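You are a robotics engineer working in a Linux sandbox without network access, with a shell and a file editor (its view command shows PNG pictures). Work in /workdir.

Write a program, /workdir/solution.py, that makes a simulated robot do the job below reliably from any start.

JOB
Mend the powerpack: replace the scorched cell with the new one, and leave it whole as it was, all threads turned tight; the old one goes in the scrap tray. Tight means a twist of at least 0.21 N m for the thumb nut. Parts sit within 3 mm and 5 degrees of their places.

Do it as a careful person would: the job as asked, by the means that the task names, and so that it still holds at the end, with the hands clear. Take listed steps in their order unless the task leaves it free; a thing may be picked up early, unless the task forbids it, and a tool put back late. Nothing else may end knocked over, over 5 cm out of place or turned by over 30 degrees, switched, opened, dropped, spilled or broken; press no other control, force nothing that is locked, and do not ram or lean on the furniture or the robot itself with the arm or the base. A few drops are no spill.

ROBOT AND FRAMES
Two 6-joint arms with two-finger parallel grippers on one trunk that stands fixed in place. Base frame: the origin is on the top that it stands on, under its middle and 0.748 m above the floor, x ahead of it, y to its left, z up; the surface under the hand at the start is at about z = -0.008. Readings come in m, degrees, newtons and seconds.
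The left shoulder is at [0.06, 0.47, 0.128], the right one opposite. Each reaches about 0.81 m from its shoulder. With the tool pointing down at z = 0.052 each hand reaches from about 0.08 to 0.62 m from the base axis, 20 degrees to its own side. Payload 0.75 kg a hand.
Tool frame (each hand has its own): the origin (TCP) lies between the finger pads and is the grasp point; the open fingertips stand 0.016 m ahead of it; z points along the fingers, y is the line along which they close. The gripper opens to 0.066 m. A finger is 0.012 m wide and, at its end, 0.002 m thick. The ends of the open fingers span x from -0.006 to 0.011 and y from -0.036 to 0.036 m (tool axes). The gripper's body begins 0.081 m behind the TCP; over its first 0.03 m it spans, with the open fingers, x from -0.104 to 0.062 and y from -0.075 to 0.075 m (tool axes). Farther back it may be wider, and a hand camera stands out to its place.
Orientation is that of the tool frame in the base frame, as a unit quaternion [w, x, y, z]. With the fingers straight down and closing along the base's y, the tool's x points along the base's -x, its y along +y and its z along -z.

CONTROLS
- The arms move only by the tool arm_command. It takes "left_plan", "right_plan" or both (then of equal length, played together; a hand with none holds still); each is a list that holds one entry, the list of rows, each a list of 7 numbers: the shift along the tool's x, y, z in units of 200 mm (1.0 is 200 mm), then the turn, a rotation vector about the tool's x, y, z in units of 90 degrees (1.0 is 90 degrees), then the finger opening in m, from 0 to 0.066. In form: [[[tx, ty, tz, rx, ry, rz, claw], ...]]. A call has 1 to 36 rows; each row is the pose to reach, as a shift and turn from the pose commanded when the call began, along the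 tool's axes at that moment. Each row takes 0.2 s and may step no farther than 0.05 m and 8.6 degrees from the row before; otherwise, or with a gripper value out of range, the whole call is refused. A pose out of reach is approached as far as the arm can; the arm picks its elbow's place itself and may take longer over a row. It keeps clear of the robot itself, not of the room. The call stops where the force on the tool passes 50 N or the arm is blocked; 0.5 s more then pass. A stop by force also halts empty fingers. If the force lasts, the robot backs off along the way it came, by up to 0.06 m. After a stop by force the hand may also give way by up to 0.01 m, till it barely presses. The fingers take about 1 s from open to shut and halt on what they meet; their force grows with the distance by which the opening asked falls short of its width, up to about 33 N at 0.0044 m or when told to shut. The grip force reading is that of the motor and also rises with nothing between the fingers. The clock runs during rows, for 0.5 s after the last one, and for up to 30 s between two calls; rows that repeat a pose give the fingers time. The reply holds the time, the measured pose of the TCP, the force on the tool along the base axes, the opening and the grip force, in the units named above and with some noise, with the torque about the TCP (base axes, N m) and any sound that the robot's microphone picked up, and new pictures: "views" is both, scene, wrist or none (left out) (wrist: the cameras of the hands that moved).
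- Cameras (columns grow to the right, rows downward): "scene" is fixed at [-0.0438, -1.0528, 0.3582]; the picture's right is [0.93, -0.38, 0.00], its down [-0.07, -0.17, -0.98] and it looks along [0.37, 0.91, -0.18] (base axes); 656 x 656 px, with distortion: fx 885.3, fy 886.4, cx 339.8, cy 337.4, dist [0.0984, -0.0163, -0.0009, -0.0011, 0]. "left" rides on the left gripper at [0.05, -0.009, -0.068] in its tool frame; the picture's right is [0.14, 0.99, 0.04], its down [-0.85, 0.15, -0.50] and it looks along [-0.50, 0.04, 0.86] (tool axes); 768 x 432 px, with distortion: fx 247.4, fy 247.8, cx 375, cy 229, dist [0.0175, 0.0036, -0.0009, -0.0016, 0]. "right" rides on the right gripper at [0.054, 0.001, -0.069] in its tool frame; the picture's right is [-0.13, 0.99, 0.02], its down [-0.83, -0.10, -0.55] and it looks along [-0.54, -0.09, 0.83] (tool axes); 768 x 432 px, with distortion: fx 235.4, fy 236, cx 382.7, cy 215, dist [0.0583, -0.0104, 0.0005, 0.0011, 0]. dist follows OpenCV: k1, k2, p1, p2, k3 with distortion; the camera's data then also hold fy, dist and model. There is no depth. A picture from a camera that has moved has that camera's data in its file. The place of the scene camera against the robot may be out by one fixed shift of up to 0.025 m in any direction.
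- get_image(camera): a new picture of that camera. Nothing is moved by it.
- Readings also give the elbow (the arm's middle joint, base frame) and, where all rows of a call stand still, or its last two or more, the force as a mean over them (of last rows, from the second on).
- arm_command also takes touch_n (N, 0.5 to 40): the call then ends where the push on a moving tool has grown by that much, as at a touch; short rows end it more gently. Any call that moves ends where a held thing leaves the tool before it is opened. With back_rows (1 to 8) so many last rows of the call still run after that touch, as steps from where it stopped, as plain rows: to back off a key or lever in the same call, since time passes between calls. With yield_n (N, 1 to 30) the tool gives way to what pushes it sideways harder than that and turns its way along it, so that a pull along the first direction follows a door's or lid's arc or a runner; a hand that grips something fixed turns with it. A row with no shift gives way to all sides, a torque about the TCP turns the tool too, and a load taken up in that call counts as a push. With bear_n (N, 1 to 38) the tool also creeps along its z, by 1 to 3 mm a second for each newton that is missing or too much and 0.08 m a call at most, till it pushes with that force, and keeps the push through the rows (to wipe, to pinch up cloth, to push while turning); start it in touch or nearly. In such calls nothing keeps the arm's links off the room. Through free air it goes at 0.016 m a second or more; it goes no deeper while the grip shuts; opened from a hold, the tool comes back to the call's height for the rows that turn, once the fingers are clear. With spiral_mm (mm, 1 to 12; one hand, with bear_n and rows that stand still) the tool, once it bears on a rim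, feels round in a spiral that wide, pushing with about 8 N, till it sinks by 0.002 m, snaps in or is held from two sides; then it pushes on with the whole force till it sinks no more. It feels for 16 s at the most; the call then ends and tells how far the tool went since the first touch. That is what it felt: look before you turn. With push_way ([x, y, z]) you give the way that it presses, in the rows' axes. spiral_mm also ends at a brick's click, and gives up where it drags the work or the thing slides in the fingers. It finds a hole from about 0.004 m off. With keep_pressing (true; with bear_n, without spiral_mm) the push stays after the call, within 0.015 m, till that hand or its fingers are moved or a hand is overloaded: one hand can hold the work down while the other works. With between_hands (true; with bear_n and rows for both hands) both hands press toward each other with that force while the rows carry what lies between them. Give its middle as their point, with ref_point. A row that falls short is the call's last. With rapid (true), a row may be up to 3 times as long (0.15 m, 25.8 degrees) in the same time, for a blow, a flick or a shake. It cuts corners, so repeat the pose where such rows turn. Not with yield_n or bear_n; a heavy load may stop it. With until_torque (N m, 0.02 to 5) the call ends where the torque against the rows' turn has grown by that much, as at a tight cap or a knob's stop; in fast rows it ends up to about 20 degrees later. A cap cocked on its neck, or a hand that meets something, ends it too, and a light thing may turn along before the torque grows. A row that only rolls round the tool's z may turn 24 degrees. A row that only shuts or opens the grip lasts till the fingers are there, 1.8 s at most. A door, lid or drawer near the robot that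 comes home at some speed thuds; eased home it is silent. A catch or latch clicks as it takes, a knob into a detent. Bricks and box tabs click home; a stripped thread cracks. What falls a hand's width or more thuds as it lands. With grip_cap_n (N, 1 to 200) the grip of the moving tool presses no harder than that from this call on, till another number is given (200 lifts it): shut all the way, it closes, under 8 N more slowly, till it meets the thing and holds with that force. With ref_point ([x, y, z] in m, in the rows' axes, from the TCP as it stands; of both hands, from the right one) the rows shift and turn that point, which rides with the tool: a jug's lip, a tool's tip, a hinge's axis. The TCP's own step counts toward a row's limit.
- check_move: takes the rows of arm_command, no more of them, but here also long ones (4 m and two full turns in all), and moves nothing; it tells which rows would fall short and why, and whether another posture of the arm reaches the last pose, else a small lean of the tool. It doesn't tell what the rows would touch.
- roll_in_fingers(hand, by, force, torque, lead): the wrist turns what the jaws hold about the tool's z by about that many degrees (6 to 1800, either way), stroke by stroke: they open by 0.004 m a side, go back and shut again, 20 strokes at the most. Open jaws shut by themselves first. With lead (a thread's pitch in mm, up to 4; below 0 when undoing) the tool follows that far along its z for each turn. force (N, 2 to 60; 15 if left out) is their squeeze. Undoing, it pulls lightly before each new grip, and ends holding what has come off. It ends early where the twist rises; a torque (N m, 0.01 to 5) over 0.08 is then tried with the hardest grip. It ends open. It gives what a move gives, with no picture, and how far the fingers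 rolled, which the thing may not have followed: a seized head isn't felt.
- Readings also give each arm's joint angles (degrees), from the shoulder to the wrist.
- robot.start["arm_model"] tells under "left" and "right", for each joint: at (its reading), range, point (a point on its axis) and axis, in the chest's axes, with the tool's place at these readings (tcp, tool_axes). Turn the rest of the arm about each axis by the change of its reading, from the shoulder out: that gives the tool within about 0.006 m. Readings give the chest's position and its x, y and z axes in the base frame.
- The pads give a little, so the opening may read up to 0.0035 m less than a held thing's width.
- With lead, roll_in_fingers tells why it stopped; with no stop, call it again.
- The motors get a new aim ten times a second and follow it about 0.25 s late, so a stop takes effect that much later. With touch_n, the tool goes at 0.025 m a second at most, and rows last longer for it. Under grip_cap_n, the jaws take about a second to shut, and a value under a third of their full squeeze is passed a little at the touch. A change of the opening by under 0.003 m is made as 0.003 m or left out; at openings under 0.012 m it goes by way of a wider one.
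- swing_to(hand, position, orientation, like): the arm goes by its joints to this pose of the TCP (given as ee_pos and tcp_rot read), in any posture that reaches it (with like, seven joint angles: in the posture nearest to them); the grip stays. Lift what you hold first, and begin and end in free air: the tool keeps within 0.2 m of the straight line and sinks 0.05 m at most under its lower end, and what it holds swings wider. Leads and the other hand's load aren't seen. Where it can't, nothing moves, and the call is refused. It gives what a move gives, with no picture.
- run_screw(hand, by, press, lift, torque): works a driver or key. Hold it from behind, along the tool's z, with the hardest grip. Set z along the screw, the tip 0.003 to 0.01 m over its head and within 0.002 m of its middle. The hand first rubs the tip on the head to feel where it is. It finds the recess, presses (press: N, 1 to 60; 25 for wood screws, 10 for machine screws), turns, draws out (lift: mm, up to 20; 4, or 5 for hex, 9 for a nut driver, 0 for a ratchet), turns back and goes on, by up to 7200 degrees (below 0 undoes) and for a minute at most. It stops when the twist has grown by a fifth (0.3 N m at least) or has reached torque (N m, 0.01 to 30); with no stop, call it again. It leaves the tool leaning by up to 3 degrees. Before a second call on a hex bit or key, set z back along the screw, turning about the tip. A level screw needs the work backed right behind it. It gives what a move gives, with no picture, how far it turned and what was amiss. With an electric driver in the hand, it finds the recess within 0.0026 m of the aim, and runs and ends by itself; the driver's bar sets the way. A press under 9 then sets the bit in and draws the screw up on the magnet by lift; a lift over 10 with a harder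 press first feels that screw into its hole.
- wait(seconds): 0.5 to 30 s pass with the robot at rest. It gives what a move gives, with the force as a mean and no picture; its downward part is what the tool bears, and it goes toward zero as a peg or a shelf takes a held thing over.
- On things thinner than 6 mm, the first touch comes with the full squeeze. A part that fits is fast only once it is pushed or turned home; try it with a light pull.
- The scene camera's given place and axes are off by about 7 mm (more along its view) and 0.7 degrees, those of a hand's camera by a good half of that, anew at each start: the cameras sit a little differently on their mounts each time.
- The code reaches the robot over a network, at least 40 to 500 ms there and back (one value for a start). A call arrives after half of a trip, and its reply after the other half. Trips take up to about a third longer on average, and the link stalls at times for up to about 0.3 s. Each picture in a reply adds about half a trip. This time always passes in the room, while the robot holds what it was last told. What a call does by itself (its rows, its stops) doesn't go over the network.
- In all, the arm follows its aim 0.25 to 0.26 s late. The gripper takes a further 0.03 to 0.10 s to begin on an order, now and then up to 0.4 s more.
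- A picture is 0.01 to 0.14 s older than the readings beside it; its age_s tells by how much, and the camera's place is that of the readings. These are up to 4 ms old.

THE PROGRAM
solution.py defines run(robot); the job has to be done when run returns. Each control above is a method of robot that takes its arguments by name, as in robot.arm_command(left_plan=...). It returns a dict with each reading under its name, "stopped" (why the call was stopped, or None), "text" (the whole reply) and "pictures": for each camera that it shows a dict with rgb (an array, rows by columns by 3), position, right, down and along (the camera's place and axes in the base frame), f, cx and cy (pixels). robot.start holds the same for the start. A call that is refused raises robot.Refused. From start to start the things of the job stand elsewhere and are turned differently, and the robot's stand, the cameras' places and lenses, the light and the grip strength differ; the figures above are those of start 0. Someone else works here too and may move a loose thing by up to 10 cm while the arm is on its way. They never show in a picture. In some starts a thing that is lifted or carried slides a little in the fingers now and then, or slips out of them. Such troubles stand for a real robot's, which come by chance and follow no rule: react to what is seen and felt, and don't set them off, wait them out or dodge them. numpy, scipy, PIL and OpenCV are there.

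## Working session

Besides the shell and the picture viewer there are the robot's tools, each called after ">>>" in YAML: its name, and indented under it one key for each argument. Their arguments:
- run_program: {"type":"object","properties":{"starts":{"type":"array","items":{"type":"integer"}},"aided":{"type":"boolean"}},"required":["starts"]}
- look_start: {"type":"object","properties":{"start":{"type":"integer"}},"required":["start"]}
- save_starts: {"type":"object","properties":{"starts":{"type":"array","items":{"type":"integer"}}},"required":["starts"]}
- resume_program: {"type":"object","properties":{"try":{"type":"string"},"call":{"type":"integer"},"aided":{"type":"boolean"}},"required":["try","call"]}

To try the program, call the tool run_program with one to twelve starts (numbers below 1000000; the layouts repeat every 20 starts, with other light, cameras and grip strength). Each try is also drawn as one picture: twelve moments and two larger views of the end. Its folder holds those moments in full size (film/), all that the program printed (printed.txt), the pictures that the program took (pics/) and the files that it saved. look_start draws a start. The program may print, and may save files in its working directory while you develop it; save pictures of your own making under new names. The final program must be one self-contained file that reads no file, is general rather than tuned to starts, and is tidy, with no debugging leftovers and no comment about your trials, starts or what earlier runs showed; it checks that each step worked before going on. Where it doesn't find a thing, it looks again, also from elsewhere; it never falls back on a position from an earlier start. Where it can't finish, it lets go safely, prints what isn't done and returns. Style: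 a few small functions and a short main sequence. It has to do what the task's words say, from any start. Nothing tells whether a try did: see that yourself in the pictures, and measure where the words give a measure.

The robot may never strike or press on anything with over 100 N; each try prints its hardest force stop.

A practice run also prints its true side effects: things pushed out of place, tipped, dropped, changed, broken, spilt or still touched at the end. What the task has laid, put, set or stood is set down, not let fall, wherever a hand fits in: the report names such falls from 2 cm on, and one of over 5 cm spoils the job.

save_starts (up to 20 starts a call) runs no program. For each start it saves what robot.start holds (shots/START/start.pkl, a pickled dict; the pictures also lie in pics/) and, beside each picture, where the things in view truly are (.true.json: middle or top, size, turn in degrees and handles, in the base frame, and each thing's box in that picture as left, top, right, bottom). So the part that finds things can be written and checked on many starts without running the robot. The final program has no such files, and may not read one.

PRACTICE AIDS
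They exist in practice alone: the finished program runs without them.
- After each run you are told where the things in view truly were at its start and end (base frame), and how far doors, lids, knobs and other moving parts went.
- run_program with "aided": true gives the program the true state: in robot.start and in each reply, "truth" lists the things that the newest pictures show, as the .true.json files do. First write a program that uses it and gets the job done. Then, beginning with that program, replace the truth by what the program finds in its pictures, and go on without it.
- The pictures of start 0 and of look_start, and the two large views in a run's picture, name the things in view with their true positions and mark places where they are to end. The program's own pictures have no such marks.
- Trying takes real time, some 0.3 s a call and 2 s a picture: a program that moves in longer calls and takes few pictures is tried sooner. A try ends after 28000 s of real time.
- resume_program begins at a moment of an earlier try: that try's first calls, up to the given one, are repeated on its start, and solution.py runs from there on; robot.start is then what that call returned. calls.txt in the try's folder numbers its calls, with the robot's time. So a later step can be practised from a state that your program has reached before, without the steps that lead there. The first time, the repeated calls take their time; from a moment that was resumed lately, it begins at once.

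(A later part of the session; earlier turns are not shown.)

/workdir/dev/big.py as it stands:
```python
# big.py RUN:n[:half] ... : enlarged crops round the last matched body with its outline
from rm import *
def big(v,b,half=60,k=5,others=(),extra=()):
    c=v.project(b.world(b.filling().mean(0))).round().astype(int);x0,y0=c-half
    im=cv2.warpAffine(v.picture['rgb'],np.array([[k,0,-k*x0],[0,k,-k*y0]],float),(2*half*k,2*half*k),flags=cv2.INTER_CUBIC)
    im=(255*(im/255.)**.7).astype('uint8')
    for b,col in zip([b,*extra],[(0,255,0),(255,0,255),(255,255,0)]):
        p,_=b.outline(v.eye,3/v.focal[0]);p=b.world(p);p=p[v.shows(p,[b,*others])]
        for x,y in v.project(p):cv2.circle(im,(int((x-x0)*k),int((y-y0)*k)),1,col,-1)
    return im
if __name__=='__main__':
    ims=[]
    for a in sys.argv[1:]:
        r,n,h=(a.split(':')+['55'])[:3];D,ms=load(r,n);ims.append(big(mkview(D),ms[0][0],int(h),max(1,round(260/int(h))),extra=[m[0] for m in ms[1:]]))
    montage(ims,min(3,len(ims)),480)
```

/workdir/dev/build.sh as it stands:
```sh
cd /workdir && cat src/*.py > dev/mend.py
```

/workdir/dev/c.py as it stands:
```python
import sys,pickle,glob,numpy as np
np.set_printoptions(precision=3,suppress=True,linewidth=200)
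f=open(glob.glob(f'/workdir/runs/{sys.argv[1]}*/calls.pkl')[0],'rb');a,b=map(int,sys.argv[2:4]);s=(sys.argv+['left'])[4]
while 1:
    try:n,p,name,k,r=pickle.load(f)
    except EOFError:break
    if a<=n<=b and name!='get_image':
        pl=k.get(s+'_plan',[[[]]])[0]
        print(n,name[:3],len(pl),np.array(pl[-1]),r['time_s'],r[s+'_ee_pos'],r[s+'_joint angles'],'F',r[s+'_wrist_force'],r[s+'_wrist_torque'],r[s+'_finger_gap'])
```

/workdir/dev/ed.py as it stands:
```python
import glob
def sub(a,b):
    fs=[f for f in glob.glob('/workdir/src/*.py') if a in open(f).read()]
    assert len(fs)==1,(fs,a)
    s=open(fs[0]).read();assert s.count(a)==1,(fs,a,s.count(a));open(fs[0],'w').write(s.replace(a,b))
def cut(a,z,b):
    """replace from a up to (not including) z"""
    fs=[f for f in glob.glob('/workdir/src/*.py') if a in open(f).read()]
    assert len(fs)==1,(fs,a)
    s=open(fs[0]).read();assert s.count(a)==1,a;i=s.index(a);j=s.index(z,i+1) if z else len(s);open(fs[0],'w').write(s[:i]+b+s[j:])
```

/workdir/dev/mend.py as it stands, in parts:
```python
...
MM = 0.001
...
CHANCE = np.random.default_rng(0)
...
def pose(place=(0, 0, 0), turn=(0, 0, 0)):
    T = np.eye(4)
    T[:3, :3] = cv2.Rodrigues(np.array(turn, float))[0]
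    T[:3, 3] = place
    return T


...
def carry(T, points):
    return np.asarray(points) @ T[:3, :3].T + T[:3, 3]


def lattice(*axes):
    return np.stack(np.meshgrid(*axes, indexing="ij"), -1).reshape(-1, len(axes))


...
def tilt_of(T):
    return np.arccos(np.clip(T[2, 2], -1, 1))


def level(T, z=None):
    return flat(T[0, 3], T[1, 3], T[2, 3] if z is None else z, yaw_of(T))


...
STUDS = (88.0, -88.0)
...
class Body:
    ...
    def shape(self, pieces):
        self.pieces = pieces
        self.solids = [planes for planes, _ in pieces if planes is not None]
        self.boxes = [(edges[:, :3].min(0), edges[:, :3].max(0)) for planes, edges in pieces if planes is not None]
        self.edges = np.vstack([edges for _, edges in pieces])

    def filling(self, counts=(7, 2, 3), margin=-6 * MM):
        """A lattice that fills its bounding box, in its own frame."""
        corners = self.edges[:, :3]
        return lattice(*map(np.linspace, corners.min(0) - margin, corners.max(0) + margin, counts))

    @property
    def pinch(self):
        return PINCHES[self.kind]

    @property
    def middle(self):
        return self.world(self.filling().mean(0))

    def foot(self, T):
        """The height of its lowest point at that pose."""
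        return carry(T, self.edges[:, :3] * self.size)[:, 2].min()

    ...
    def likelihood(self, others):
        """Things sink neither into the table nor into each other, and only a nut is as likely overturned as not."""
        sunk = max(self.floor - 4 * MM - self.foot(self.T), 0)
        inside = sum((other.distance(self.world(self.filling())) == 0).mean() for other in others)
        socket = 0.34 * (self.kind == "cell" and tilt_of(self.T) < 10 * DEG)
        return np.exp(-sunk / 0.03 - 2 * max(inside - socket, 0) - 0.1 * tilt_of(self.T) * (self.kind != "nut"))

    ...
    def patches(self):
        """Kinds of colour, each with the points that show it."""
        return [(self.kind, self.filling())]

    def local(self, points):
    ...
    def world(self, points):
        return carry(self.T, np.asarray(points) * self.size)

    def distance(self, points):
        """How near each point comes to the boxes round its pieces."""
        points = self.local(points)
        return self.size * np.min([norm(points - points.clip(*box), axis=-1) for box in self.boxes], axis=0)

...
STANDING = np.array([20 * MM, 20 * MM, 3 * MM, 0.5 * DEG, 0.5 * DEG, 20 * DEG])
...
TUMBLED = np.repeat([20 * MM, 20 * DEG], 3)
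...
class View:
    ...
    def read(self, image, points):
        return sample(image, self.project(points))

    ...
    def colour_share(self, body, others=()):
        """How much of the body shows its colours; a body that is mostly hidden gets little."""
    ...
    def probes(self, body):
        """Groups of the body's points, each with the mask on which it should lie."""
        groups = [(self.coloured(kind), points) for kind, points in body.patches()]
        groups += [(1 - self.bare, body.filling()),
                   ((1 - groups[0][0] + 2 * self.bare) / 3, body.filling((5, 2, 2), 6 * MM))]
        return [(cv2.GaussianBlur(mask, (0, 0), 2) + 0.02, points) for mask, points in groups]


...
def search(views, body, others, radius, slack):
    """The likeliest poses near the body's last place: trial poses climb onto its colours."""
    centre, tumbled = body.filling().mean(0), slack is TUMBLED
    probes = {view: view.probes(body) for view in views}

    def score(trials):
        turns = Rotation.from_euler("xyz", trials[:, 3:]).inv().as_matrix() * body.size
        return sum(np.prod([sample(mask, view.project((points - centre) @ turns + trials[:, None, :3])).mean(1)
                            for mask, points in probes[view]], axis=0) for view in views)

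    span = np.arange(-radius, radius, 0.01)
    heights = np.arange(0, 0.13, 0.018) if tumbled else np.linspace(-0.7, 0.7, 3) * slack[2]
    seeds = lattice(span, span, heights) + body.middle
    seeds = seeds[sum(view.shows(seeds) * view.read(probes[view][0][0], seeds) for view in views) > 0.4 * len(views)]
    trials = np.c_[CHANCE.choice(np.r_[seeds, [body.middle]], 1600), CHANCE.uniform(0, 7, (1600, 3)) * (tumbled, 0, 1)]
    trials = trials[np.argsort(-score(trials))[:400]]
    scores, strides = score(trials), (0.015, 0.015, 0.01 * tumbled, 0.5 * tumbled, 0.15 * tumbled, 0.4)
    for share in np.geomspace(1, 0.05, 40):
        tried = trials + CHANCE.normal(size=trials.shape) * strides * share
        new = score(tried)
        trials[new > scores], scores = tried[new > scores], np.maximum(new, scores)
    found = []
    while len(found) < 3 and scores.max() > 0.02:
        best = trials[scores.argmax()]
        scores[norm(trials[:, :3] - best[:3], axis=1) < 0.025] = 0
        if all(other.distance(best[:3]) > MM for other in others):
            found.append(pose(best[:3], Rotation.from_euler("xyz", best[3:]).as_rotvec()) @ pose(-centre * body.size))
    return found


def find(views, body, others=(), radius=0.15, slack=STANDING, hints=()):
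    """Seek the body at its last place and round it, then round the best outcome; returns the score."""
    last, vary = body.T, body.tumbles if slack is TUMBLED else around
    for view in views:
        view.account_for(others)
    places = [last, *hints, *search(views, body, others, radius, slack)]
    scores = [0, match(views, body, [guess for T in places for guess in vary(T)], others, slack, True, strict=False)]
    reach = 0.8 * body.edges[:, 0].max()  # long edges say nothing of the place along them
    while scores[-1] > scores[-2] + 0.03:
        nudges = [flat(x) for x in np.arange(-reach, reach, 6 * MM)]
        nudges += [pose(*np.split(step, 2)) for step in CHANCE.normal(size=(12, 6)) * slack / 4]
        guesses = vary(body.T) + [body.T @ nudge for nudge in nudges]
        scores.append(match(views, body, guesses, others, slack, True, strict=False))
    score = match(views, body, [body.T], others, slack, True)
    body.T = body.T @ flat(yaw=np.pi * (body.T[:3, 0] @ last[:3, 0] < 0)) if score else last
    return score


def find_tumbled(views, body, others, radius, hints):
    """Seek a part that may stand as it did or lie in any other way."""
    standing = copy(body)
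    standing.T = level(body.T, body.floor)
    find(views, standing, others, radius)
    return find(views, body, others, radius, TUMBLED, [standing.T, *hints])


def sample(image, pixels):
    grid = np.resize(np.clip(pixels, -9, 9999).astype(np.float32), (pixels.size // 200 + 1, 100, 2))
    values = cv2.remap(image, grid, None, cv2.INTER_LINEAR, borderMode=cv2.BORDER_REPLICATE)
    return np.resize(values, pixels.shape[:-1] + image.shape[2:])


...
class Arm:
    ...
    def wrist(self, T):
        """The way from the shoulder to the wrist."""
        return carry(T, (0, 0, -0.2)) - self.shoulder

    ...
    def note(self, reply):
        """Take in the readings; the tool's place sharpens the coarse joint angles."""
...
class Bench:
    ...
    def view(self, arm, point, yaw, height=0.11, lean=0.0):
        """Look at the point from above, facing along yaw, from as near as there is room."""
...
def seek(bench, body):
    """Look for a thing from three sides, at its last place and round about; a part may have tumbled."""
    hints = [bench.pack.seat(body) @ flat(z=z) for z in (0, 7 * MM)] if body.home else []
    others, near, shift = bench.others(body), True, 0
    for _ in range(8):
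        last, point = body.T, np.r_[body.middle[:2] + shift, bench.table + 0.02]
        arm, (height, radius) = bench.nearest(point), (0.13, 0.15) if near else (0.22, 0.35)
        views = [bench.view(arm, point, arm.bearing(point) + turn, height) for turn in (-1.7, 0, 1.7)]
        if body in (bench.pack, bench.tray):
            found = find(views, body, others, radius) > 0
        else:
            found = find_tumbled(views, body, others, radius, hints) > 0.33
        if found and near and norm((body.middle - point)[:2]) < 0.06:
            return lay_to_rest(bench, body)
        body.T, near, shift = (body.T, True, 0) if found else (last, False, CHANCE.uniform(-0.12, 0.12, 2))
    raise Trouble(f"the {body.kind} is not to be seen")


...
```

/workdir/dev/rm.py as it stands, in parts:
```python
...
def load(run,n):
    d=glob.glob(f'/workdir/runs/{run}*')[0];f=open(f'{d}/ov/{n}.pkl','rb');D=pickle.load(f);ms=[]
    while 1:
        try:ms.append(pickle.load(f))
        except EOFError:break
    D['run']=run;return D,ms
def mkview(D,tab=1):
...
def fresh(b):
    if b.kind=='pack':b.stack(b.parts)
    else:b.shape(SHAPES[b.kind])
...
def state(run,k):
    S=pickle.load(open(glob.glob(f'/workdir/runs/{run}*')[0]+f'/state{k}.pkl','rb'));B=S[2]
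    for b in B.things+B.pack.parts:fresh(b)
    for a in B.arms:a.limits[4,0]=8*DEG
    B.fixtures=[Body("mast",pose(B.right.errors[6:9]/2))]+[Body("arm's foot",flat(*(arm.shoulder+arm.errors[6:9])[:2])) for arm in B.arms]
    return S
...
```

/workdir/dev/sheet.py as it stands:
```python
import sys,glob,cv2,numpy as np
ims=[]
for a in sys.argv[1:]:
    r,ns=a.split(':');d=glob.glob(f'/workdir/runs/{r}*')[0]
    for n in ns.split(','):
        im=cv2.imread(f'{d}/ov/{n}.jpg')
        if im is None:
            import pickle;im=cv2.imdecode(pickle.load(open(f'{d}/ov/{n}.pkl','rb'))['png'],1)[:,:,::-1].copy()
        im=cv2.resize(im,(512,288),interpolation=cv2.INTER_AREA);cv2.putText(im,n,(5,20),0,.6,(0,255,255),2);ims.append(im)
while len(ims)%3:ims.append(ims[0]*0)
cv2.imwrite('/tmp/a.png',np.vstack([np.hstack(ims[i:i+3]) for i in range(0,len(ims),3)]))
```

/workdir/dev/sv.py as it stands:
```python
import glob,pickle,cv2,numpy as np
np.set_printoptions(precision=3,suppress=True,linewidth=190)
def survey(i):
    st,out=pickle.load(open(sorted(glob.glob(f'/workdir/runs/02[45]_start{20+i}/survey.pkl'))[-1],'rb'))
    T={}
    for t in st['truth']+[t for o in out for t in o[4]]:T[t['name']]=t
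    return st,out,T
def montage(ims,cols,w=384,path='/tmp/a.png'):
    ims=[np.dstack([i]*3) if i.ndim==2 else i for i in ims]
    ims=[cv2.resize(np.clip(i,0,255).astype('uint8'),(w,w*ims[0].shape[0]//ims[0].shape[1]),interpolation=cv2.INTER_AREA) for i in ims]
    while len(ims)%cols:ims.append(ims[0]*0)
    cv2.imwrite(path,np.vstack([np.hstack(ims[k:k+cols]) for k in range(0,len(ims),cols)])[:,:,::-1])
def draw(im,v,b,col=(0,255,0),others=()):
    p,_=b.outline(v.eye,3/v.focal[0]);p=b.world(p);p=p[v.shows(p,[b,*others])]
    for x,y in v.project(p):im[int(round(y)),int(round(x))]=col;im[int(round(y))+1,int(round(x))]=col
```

View /tmp/a.png

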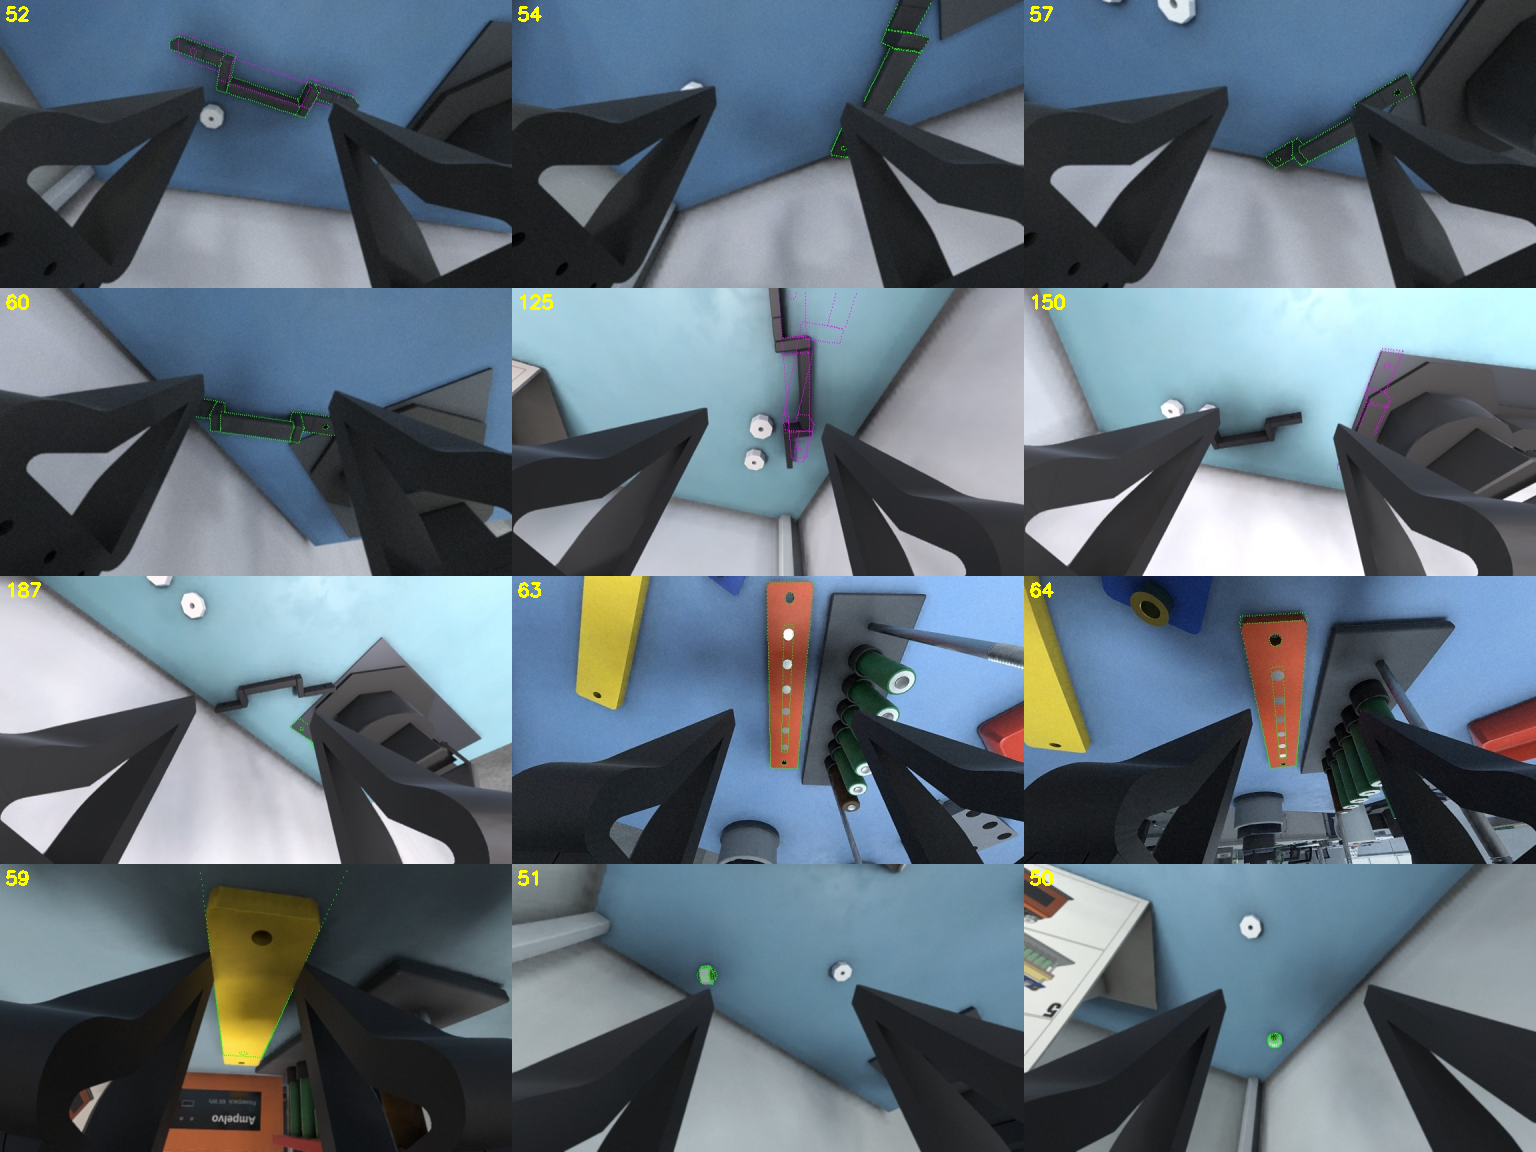

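```bash
cd /workdir/dev; python c.py 059_start87 211 217; python c.py 059_start90 628 633; cat > t1.py <<'E'
from rm import *
def calls(run):
    f=open(glob.glob(f'/workdir/runs/{run}*/calls.pkl')[0],'rb');C={}
    while 1:
        try:c=pickle.load(f);C[c[0]]=c
        except EOFError:return C
if __name__=='__main__':
    n,p,B=state('059_start96',8);C=calls('059_start96');a=B.left
    for n in(260,276,296):
        a.note(C[n][4]);print(carry(inv(a.hand),B.pack.world(lattice(STUDS,[0],[129.5])*MM))*1e3,a.gap)
    for run,k,n in(('059_start87',4,216),('059_start90',15,632),('059_start90',15,673)):
        _,p,B=state(run,k);C=calls(run);a=B.left;a.note(C[n-1][4]);h=a.hand;print(run,h[:3,3]*1e3,h[:3,2]*10,a.wrist(h)*1e3)
        for r in C[n][3]['left_plan'][0][:12]:
            T=h@pose(np.array(r[:3])*.2,np.array(r[3:6])*np.pi/2);print(T[:3,3]*1e3,T[:3,2]*10,r[6])
E
python t1.py
```

```text
211 arm 4 [ 0.013 -0.031  0.031 -0.019  0.007  0.016  0.   ] 679.2 [0.336, 0.5274, 0.0649] [15.8, 20.8, 0.0, 117.0, -40.7, 90.6, 66.1] F [0.4, 0.4, 2.6] [-0.06, -0.07, -0.01] 0.0108
212 arm 23 [ 0.054 -0.119  0.111 -0.059  0.025  0.056  0.   ] 684.4 [0.3268, 0.5302, 0.038] [16.0, 27.6, 0.0, 117.2, -41.2, 91.1, 66.4] F [1.0, -2.8, 15.8] [-0.25, -0.25, -0.03] 0.0108
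213 arm 10 [ 0.009 -0.024  0.021 -0.012  0.005  0.011  0.   ] 687.0 [0.3265, 0.5306, 0.0378] [16.1, 28.1, 0.0, 117.1, -41.5, 91.6, 66.4] F [-6.5, -2.2, 27.7] [-1.1, -0.79, -0.15] 0.0108
214 arm 3 [-0.025  0.055 -0.051  0.011 -0.013 -0.023  0.029] 688.4 [0.3266, 0.5306, 0.038] [16.1, 28.1, 0.0, 117.0, -41.5, 91.7, 66.4] F [-7.8, 2.6, 3.5] [-0.64, -0.39, -0.15] 0.0298
215 arm 7 [-0.004 -0.082 -0.192 -0.004  0.003  0.001  0.029] 690.5 [0.3474, 0.4955, 0.0395] [19.9, 31.3, 0.0, 109.4, -37.9, 96.5, 65.6] F [-8.3, 3.9, 2.5] [-0.16, -0.21, -0.14] 0.0298
216 arm 30 [ 0.139  0.56  -0.046  0.684  0.165 -0.228  0.029] 697.5 [0.3051, 0.5122, 0.1487] [-7.7, -17.9, 0.0, 124.1, -2.7, 75.0, 45.4] F [-0.6, -0.1, 4.2] [-0.08, 0.28, 0.03] 0.0298
217 arm 3 [-0.006 -0.003 -0.032  0.009 -0.009 -0.002  0.066] 699.3 [0.3051, 0.5122, 0.1485] [-7.7, -17.9, 0.0, 124.1, -2.7, 75.0, 45.5] F [-0.5, 0.6, -2.8] [0.06, -0.12, -0.01] 0.0658
628 arm 3 [-0.01  -0.03   0.026 -0.012 -0.008 -0.01   0.   ] 2064.9 [0.4825, 0.3494, 0.0595] [-3.5, 41.3, 0.0, 78.8, 47.3, 96.9, 136.5] F [-1.4, 0.1, 1.5] [-0.01, -0.16, 0.14] 0.0119
629 arm 18 [-0.037 -0.147  0.113 -0.031 -0.024 -0.042  0.   ] 2069.4 [0.4766, 0.3495, 0.0324] [-3.6, 45.3, 0.0, 78.8, 47.9, 97.3, 136.2] F [-1.9, 1.0, 12.0] [0.16, -0.09, -0.02] 0.0119
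630 arm 3 [ 0.022  0.066 -0.047  0.011  0.015  0.022  0.03 ] 2071.0 [0.4769, 0.3496, 0.0319] [-3.6, 45.3, 0.0, 78.8, 47.8, 97.1, 136.2] F [-5.5, 1.3, 0.2] [-0.09, 0.08, -0.06] 0.0308
631 arm 7 [ 0.002 -0.114 -0.173 -0.002 -0.004 -0.007  0.03 ] 2073.3 [0.4977, 0.3833, 0.0344] [-7.1, 49.1, 0.0, 70.4, 45.9, 102.1, 137.2] F [-14.3, -2.1, 2.3] [0.02, -0.21, 0.2] 0.0308
632 arm 36 [-0.163  1.369 -0.622  0.367 -0.434  1.156  0.03 ] 2081.6 [0.4716, 0.3757, 0.3234] [5.2, 22.7, 0.0, 41.2, 19.6, 121.2, 58.7] F [18.3, -1.4, 10.5] [0.01, 0.24, -0.1] 0.0308
633 arm 36 [-0.313  0.009  0.83  -0.274  0.047  1.725  0.03 ] 2089.6 [0.4915, 0.3719, 0.1636] [13.1, 15.8, 0.0, 81.3, -0.6, 81.3, -100.1] F [1.9, -0.3, 4.3] [-0.02, 0.24, 0.0] 0.0308
[[-205.3   62.5  -18.3]
 [ -43.4   67.9  -94.1]] 0.0592
[[211.6 -61.9 -18. ]
 [ 49.8 -66.7 -94.1]] 0.0592
[[210.4 -63.2 -17.7]
 [ 49.  -67.9 -94.5]] 0.059
059_start87 [341.4 489.5  35.7] [-4.5  7.7 -4.5] [ 371.9 -134.7   -2.8]
[342.7 490.5  44.9] [-4.5  7.7 -4.6] 0.02940000000000033
[343.3 490.9  58.1] [-4.5  7.7 -4.6] 0.02940000000000033
[343.6 491.6  76.3] [-4.5  7.6 -4.7] 0.02940000000000033
[343.1 492.6 100. ] [-4.5  7.6 -4.7] 0.02940000000000033
[342.1 494.  129.3] [-4.5  7.6 -4.7] 0.02940000000000033
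[340.8 495.5 158.4] [-4.5  7.6 -4.7] 0.02940000000000033
[339.5 496.8 187.5] [-4.6  7.6 -4.7] 0.02940000000000033
[338.  498.2 216.5] [-4.6  7.6 -4.7] 0.02940000000000033
[336.5 499.4 245.5] [-4.6  7.5 -4.7] 0.02940000000000033
[334.8 501.3 259. ] [-4.6  7.2 -5.2] 0.02940000000000033
[334.9 502.7 265.8] [-4.3  6.8 -6. ] 0.02940000000000033
[334.7 503.5 273.8] [-3.9  6.3 -6.7] 0.02940000000000033
059_start90 [496.5 382.6  36.6] [-4.4 -7.6 -4.7] [524.5  65.3   2.6]
[499.2 381.8  51.9] [-4.2 -7.6 -4.9] 0.030400000000000357
[499.4 382.2  67.7] [-4.2 -7.6 -4.9] 0.030400000000000357
[498.6 382.5  87.2] [-4.2 -7.6 -4.9] 0.030400000000000357
[497.3 383.  111.8] [-4.2 -7.6 -4.9] 0.030400000000000357
[495.7 383.5 142.1] [-4.2 -7.6 -4.9] 0.030400000000000357
[494.2 384.  172.2] [-4.2 -7.7 -4.9] 0.030400000000000357
[492.6 384.5 202.2] [-4.1 -7.7 -4.9] 0.030400000000000357
[491.  384.9 232.1] [-4.1 -7.7 -4.9] 0.030400000000000357
[489.4 385.3 261.8] [-4.1 -7.7 -4.9] 0.030400000000000357
[491.3 385.8 282.3] [-4.2 -7.7 -4.8] 0.030400000000000357
[482.6 384.2 298.6] [-4.  -7.3 -5.6] 0.030400000000000357
[474.9 384.  311. ] [-3.6 -6.8 -6.3] 0.030400000000000357
059_start90 [346.6 425.4  37.1] [-0.  -8.9 -4.5] [286.8 134.2  -1.9]
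[349.  425.7  46.1] [ 0.1 -8.9 -4.5] 0.030400000000000357
[349.5 426.3  59.6] [ 0.1 -8.9 -4.5] 0.030400000000000357
[349.4 426.7  78.3] [ 0.2 -8.9 -4.6] 0.030400000000000357
[348.4 427.  102.5] [ 0.2 -8.9 -4.6] 0.030400000000000357
[347.3 427.3 132.6] [ 0.2 -8.9 -4.6] 0.030400000000000357
[335.6 422.4 151.5] [ 0.2 -8.9 -4.5] 0.030400000000000357
[310.  410.3 148.3] [ 0.1 -8.9 -4.6] 0.030400000000000357
[309.3 408.8 146. ] [-0.2 -8.6 -5. ] 0.030400000000000357
[307.5 407.5 143.3] [-0.5 -8.4 -5.4] 0.030400000000000357
[305.4 406.4 140.5] [-0.7 -8.1 -5.8] 0.030400000000000357
[303.4 405.6 137.9] [-1.  -7.8 -6.2] 0.030400000000000357
[301.7 405.3 135.5] [-1.2 -7.4 -6.6] 0.030400000000000357
```

```bash
cd /workdir/dev; cat t_seek.py seeks.sh t_fp.py t_held.py; ls ../runs/059_start96/film | head -20; python - <<'E'
import cv2,numpy as np,glob
fs=sorted(glob.glob('/workdir/runs/059_start96/film/*'))[-2:]
ims=[cv2.imread(f) for f in fs];print([i.shape for i in ims])
cv2.imwrite('/tmp/a.png',np.hstack([cv2.resize(i,None,fx=600/i.shape[0],fy=600/i.shape[0]) for i in ims]))
E
```

```text
"""re-run the recorded seeks from perturbed last poses: t_seek.py runs reps"""
from rm import *
import re,time
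rng=np.random.default_rng(1)
def cases(pats):
    for pat in pats:
        for d in sorted(glob.glob(f'/workdir/runs/{pat}*')):
            if not os.path.exists(d+'/log.txt'):continue
            for n in sorted({int(x) for x in re.findall(r'p(\d+)\].*mytilt',open(d+'/log.txt').read())}):
                r=os.path.basename(d)
                if r[:3]=='048' and n>134:continue
                yield r,n
def judge(v,b,others):
    t=tru(v,b)
    if t is None:return None
    offs=[o.middle[:2]-tru(v,o)['centre'][:2] for o in others if tru(v,o) is not None and o.kind!='tray']
    e=(b.middle[:2]-t['centre'][:2]-np.median(offs,0))*1e3
    return e,tilt_of(b.T)/DEG,t['tilt']
if __name__=='__main__':
  for r,n in cases(sys.argv[1].split(',')):
    vs=[mkview(load(r,k)[0]) for k in(n-2,n-1,n)];b,T0,g,o,a,k,s=load(r,n)[1][0];fresh(b)
    for x in o:fresh(x)
    if b.kind in('pack','tray'):continue
    table=[x for x in o if x.kind=='pack'][0].T[2,3];b.floor=table;out=[];t=time.time()
    vs[-1].truth=sum((v.truth for v in vs),[])
    for rep in range(int(sys.argv[2])):
        b.T=level(flat(*rng.normal(size=2)*.03*(rep>0))@T0@flat(yaw=rng.normal()*.3*(rep>0)),table)
        s=(find_tumbled(vs,b,o,.15,[]) if 'find_tumbled' in dir(mend) else find(vs,b,o,.15,TUMBLED));j=judge(vs[-1],b,o)
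        out.append('absent%.2f'%s if j is None else f'{s:.2f}' if s and norm(j[0])<9 and abs(j[1]-j[2])<12 else f'BAD({s:.2f} {norm(j[0]):.0f}mm {j[1]:.0f}/{j[2]})')
    print(r,n,b.kind,j and j[2],*out,f'{(time.time()-t)/len(out):.1f}s',flush=True)
export OMP_NUM_THREADS=1; (python t_seek.py 048,055,056_start6,056_start73,056_start74 $1 > /tmp/s1 2>&1 & python t_seek.py 056_start70,056_start79 $1 > /tmp/s2 2>&1; wait); cat /tmp/s1 /tmp/s2
from t_seek import *
from big import big
ims=[]
for r,n in cases(sys.argv[1].split(',')):
    if r.endswith('70') and n in(119,128,134,137):continue
    vs=[mkview(load(r,k)[0]) for k in(n-2,n-1,n)];b,T0,g,o,a,k,s=load(r,n)[1][-1];o=[*o,b]
    for x in o:fresh(x)
    table=[x for x in o if x.kind=='pack'][0].T[2,3];out=[];b.floor=table;find_tumbled(vs,b,o[:-1],.15,[])
    for kind in [k for k in('nut','cell','old cell','handle','board','pad','bar') if k=='nut' or k not in [y.kind for y in o]]:
        x=Body(kind,flat(*b.middle[:2],table),b.size);x.floor=table;s=find_tumbled(vs,x,o,.35,[])
        if s>.2:
            out.append(f'{kind} {s:.2f} {(x.middle*1e3).round()} t{tilt_of(x.T)/DEG:.0f}')
            v=max(vs,key=lambda v:v.colour_share(x,o));ims.append(big(v,x,50,4))
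    print(r,n,out,flush=True)
pickle.dump(ims,open(sys.argv[2],'wb'))
from rm import *
import collections
S=collections.defaultdict(list)
for r in sys.argv[1].split(','):
    seen=collections.Counter()
    for n,v,(b,T0,g,o,a,k,s) in matches(r,['bar','pad','board','handle','hood']):
        if a[0][0]>.0002 or b.T[2,3]>.06 or seen[b.kind]>=1 or n<75:continue
        seen[b.kind]+=1;fresh(b);ref=b.T;b.floor=-1;out=[]
        for dx in(0,-60,-30,30,60):
            b.T=T1=ref@flat(dx*MM);s2=find([v],b,());out.append(f'{s2:.2f}/{twist(inv(ref)@b.T)[0]*1e3:.0f}')
            ok=(bool(s2) and apart(b.T,T1)>.012)==(dx!=0);S[b.kind,dx].append(ok)
            if not ok:out[-1]+='!'
        if '!' in ''.join(out):print(r,n,b.kind,*out,flush=True)
print({k:f'{sum(x)}/{len(x)}' for k,x in S.items() if not all(x)},len(S))
00_0s.png
01_21s.png
02_60s.png
03_87s.png
04_191s.png
05_251s.png
06_355s.png
07_440s.png
08_611s.png
09_767s.png
10_1030s.png
11_1088s.png
[(400, 640, 3), (400, 640, 3)]
```

View /tmp/a.png

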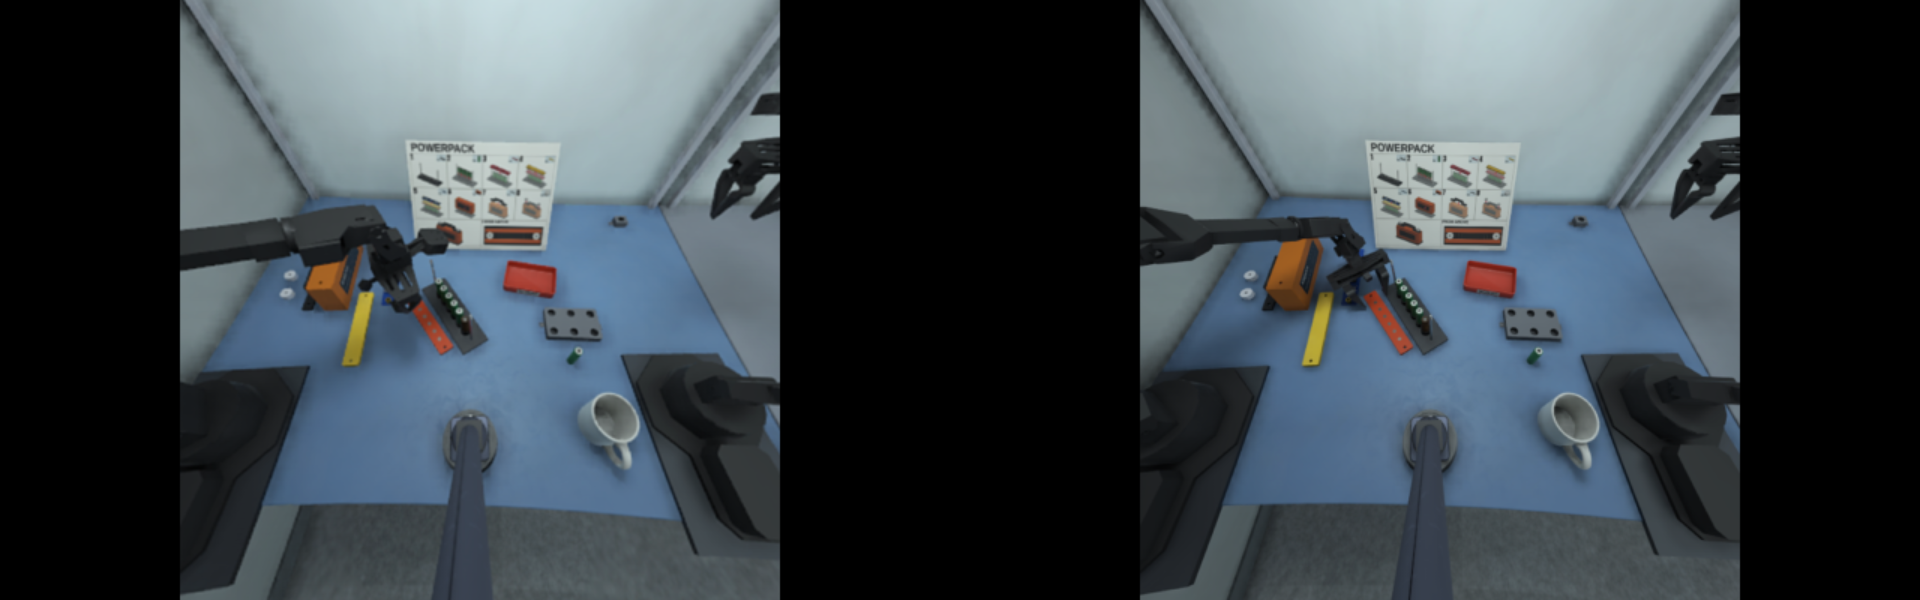

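```bash
cd /workdir/dev; export OMP_NUM_THREADS=1; (timeout 280 python t_seek.py 059_start90 1 > /tmp/s1 2>&1 & timeout 280 python t_seek.py 059_start95,059_start87,059_start80 1 > /tmp/s2 2>&1; wait); cat /tmp/s1 /tmp/s2 | awk '{printf "%s:%s %s %s %s %s| ",substr($1,10),$2,$3,$5,$6,$7}'; python sheet.py 059_start95:44,45,46,60,61,62 059_start90:124,125,126,165,166,167
```

```text
90:74 old 90 BAD(0.34 61mm| 90:126 handle 0.50 12.2s | 90:129 handle BAD(0.00 92mm 0/90)| 90:132 handle BAD(0.35 207mm 17/90)| 90:135 handle BAD(0.00 347mm 0/90)| 90:138 handle BAD(0.00 343mm 0/90)| 90:141 handle BAD(0.00 215mm 0/90)| 90:144 handle BAD(0.00 214mm 0/90)| 90:147 handle BAD(0.00 342mm 0/90)| 90:151 handle BAD(0.00 215mm 0/90)| 90:154 handle BAD(0.35 275mm 29/90)| 90:157 handle BAD(0.00 343mm 0/90)| 90:160 handle 0.54 7.1s | 90:163 handle BAD(0.00 9mm 0/90)| 90:167 handle 0.54 12.1s | 90:170 handle 0.42 10.7s | 90:173 handle 0.44 17.2s | 90:177 handle 0.46 16.8s | 90:181 handle 0.54 11.3s | 90:184 handle BAD(0.41 193mm 24/90)| 90:187 handle BAD(0.38 201mm 2/90)| 95:46 handle BAD(0.00 54mm 0/90)| 95:49 handle BAD(0.35 199mm 3/90)| 95:52 handle BAD(0.00 198mm 0/90)| 95:55 handle 0.56 10.0s | 95:58 handle 0.50 11.2s | 95:62 handle 0.17 11.1s | 95:65 handle BAD(0.28 2mm 109/90)| 95:68 handle 0.46 9.8s | 95:71 handle 0.22 11.4s | 95:75 handle 0.69 11.5s | 95:166 nut 0.83 12.3s | 95:169 nut 0.84 12.4s | 95:176 nut 0.75 12.5s | 87:46 handle 0.38 13.0s | 87:49 handle 0.32 11.4s | 87:52 handle 0.39 13.9s | 87:56 handle 0.67 8.9s | 87:59 handle 0.66 10.2s | 80:42 nut BAD(0.00 45mm 0/0)| 80:45 nut BAD(0.00 248mm 0/0)| 80:48 nut BAD(0.00 150mm 0/0)| 80:51 nut 0.56 12.1s | 
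```

View /tmp/a.png

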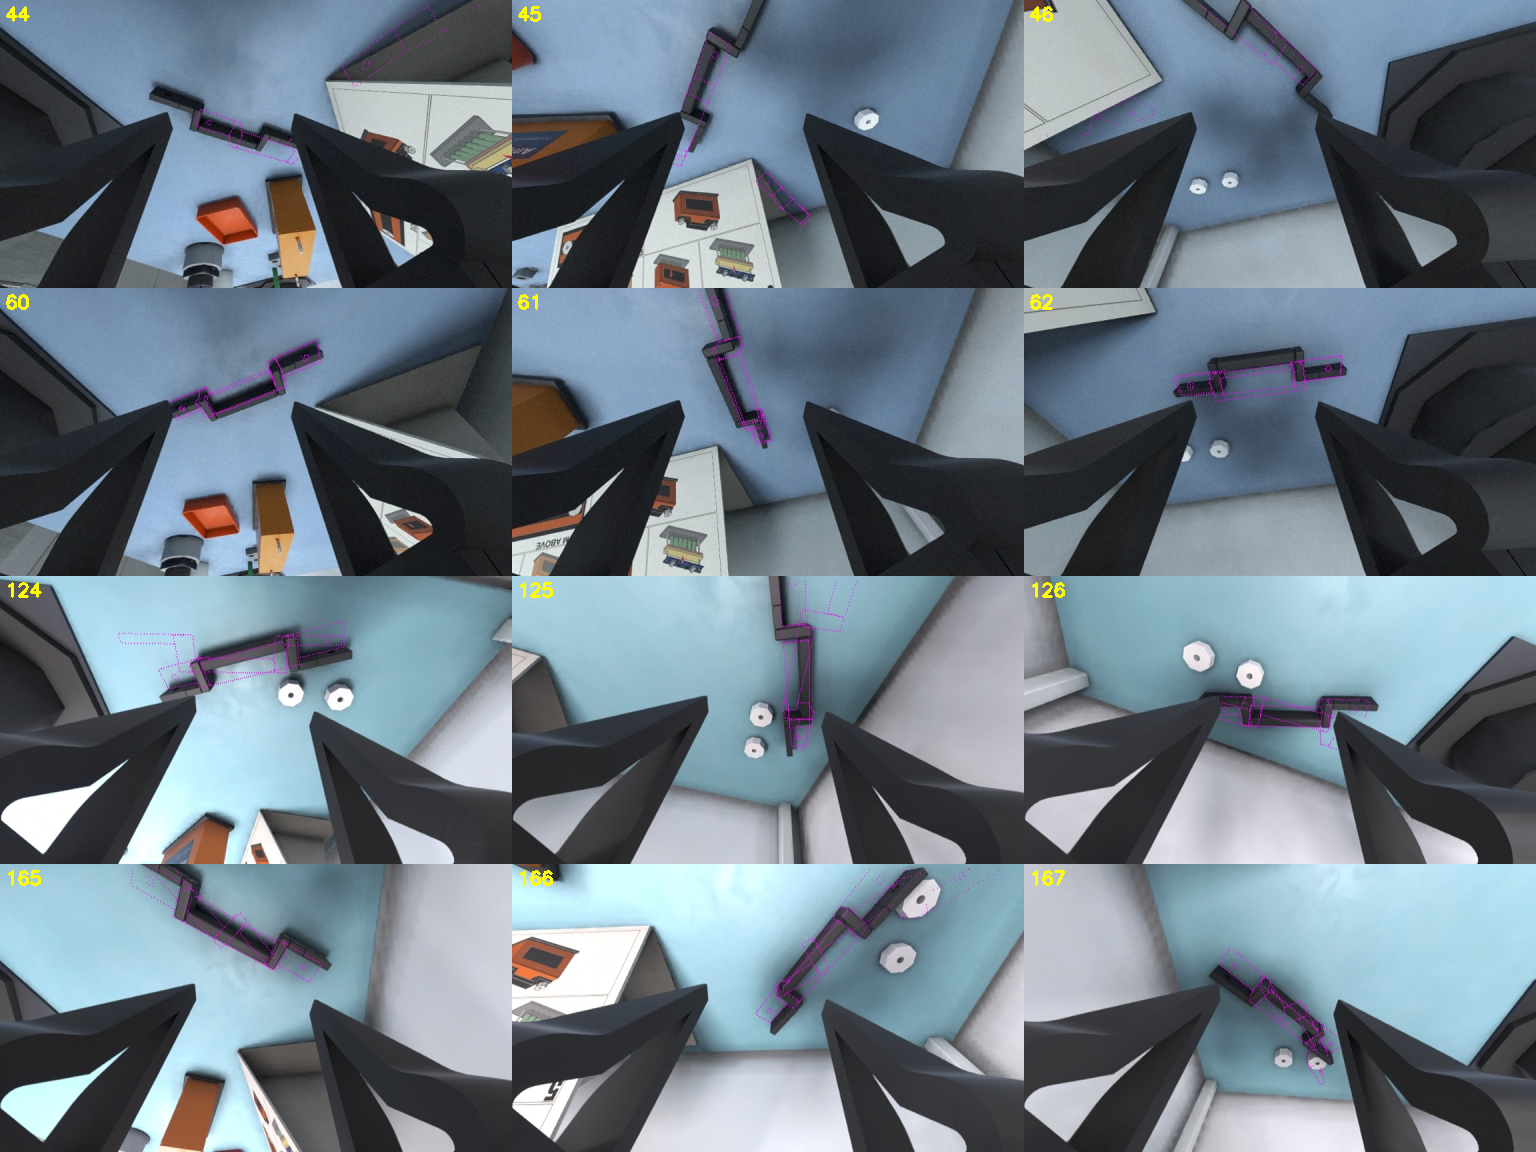

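```bash
cd /workdir/dev; python - <<'E'
from ed import *
sub('''        return [(self.kind, self.filling())]
''','''        return [(self.kind, self.core())]
''')
sub('''    @property
    def pinch(self):''','''    def core(self):
        """The points of its filling that are not in a hollow."""
        points = self.filling((15 if self.kind == "handle" else 7, 2, 3))
        return points[self.distance(self.world(points)) < 3.5 * MM] if self.kind == "handle" else points

    @property
    def pinch(self):''')
sub("groups += [(1 - self.bare, body.filling()),","groups += [(1 - self.bare, body.core()),")
sub('''    trials = np.c_[CHANCE.choice(np.r_[seeds, [body.middle]], 1600), CHANCE.uniform(0, 7, (1600, 3)) * (tumbled, 0, 1)]
''','''    angles = CHANCE.uniform(0, 7, (1600, 3)) * (tumbled, 0, 1) + (tilt_of(body.T), 0, 0)
    trials = np.c_[CHANCE.choice(np.r_[seeds, [body.middle]], 1600), angles]
''')
cut("    standing = copy(body)\n","def sample(",'''    standing, lying = copy(body), copy(body)
    standing.T = level(body.T, body.floor)
    lying.T = standing.T @ pose((0, 0, body.edges[:, 1].max() * body.size), (np.pi / 2, 0, 0))
    find(views, standing, others, radius)
    hints = [standing.T, *search(views, lying, others, radius, STANDING), *hints]
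    return find(views, body, others, radius, TUMBLED, hints)


''')
sub('''        if body in (bench.pack, bench.tray):
''','''        for view in views:
            view.blinds += bench.fixtures
        if body in (bench.pack, bench.tray):
''')
s=open('t_seek.py').read()
s=s.replace("    vs[-1].truth=sum","    fx=pickle.load(open(sorted(glob.glob(f'/workdir/runs/{r}/state*'))[-1],'rb'))[2].fixtures;[fresh(x) for x in fx]\n    for v in vs:v.blinds+=fx\n    vs[-1].truth=sum")
s=s.replace("norm(j[0])<9","norm(j[0])<11")
open('t_seek.py','w').write(s)
E
sh build.sh; cat > seeks2.sh <<'E'
export OMP_NUM_THREADS=1; (timeout 560 python t_seek.py $1 ${3:-1} > /tmp/s1 2>&1 & timeout 560 python t_seek.py $2 ${3:-1} > /tmp/s2 2>&1; wait); cat /tmp/s1 /tmp/s2 | sed 's/^..._start//; s/ [0-9.]*s$//' | tr '\n' '|'
E
sh seeks2.sh 059_start90 059_start95,059_start87,059_start80
```

```text
90 74 old cell 90 BAD(0.34 61mm 93/90)|90 126 handle 90 0.57|90 129 handle 90 0.57|90 132 handle 90 BAD(0.00 213mm 0/90)|90 135 handle 90 BAD(0.32 423mm 6/90)|90 138 handle 90 BAD(0.36 392mm 23/90)|90 141 handle 90 0.69|90 144 handle 90 0.63|90 147 handle 90 BAD(0.40 351mm 4/90)|90 151 handle 90 BAD(0.30 401mm 5/90)|90 154 handle 90 0.61|90 157 handle 90 BAD(0.00 343mm 0/90)|90 160 handle 90 0.65|90 163 handle 90 0.53|90 167 handle 90 0.62|90 170 handle 90 0.51|90 173 handle 90 0.52|90 177 handle 90 0.58|90 181 handle 90 0.61|90 184 handle 90 BAD(0.50 261mm 24/90)|90 187 handle 90 BAD(0.32 100mm 97/90)|95 46 handle 90 0.57|95 49 handle 90 0.62|95 52 handle 90 0.63|95 55 handle 90 0.63|95 58 handle 90 0.59|95 62 handle 90 0.53|95 65 handle 90 0.49|95 68 handle 90 0.51|95 71 handle 90 0.54|95 75 handle 0 0.72|95 166 nut 0 0.83|95 169 nut 0 0.84|95 176 nut 0 0.75|87 46 handle 90 0.48|87 49 handle 90 0.46|87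 52 handle 90 0.49|87 56 handle 0 0.69|87 59 handle 0 0.68|80 42 nut 0 BAD(0.00 45mm 0/0)|80 45 nut 0 BAD(0.41 181mm 71/0)|80 48 nut 0 BAD(0.00 150mm 0/0)|80 51 nut 90 0.56|
```

```bash
cd /workdir/dev; cat > show_seek.py <<'E'
from t_seek import *
ims=[]
for a in sys.argv[1:]:
    r,n=a.split(':');n=int(n)
    vs=[mkview(load(r,k)[0]) for k in(n-2,n-1,n)];b,T0,g,o,a,k,s=load(r,n)[1][0];[fresh(x) for x in[b,*o]]
    fx=pickle.load(open(sorted(glob.glob(f'/workdir/runs/{r}/state*'))[-1],'rb'))[2].fixtures;[fresh(x) for x in fx]
    for v in vs:v.blinds+=fx
    b.T=level(T0,b.floor);s=find_tumbled(vs,b,o,.15,[]);print(r,n,s,b.middle*1e3,b.foot(b.T)-b.floor,[v.colour_share(b,o) for v in vs],b.likelihood(o))
    for v in vs:
        im=v.picture['rgb'].copy();draw(im,v,b,(0,255,0) if s else (255,0,255),o);ims.append(cv2.resize(im,(512,288),interpolation=cv2.INTER_AREA))
cv2.imwrite('/tmp/a.png',np.vstack([np.hstack(ims[i:i+3]) for i in range(0,len(ims),3)])[:,:,::-1])
E
python show_seek.py 059_start90:74 059_start80:45 059_start90:184 059_start90:147; awk '/CHAOS old/{f=1} /STEP/{f=0} f' ../runs/059_start90/log.txt | cut -c1-170
```

```text
059_start90 74 0.3325662418303545 [ 185.7 -240.6    6.3] -0.002459353510509673 [np.float64(1.0), np.float64(0.3333333333333333), np.float64(0.15997023809523808)] 0.8496071654958646
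059_start80 45 0.0 [522.2 263.4   2.2] 0.0 [np.float64(0.8711224724264706), np.float64(0.7795061383928571), np.float32(0.0)] 1.0
059_start90 184 0.6075033973301703 [  0.6 554.4  23.8] 0.004095731636542606 [np.float32(0.6086956), np.float32(0.6086956), np.float32(0.6086956)] 0.9594480140391356
059_start90 147 0.3864682470425432 [ 41.9 373.1  17.8] 0.001333226869593636 [np.float64(1.0), np.float32(0.95652175), np.float32(0.82608694)] 0.9935220303817225
[291 p70]   CHAOS old cell [ 198.2 -238.4  125.1   64.2]
[294 p70]   set_claw gap 0.0
[294 p70]   TROUBLE in lay practice drop
[294 p70]  SAID scrap old cell: practice drop
[295 p70]  > locate  right tray t950
[298 p71]   match tray 0.78 c0.73 d [ 0. -0. -0.  0. -0.  0.]  
[298 p71]  > locate  right old cell t954
[298 p71]   > seek  old cell t954
[304 p74]    match old cell 0.00 c0.00 d [ 0.  0.  0. -0.  0.  0.] err[-57.5 -72.5  -0.4] tilt90 mytilt0
[304 p74]    match old cell 0.35 c0.67 d [-0.5  0.7  0.2  0.2  0.  14.5] err[ 25.2 -56.5  -5.7] tilt90 mytilt89
```

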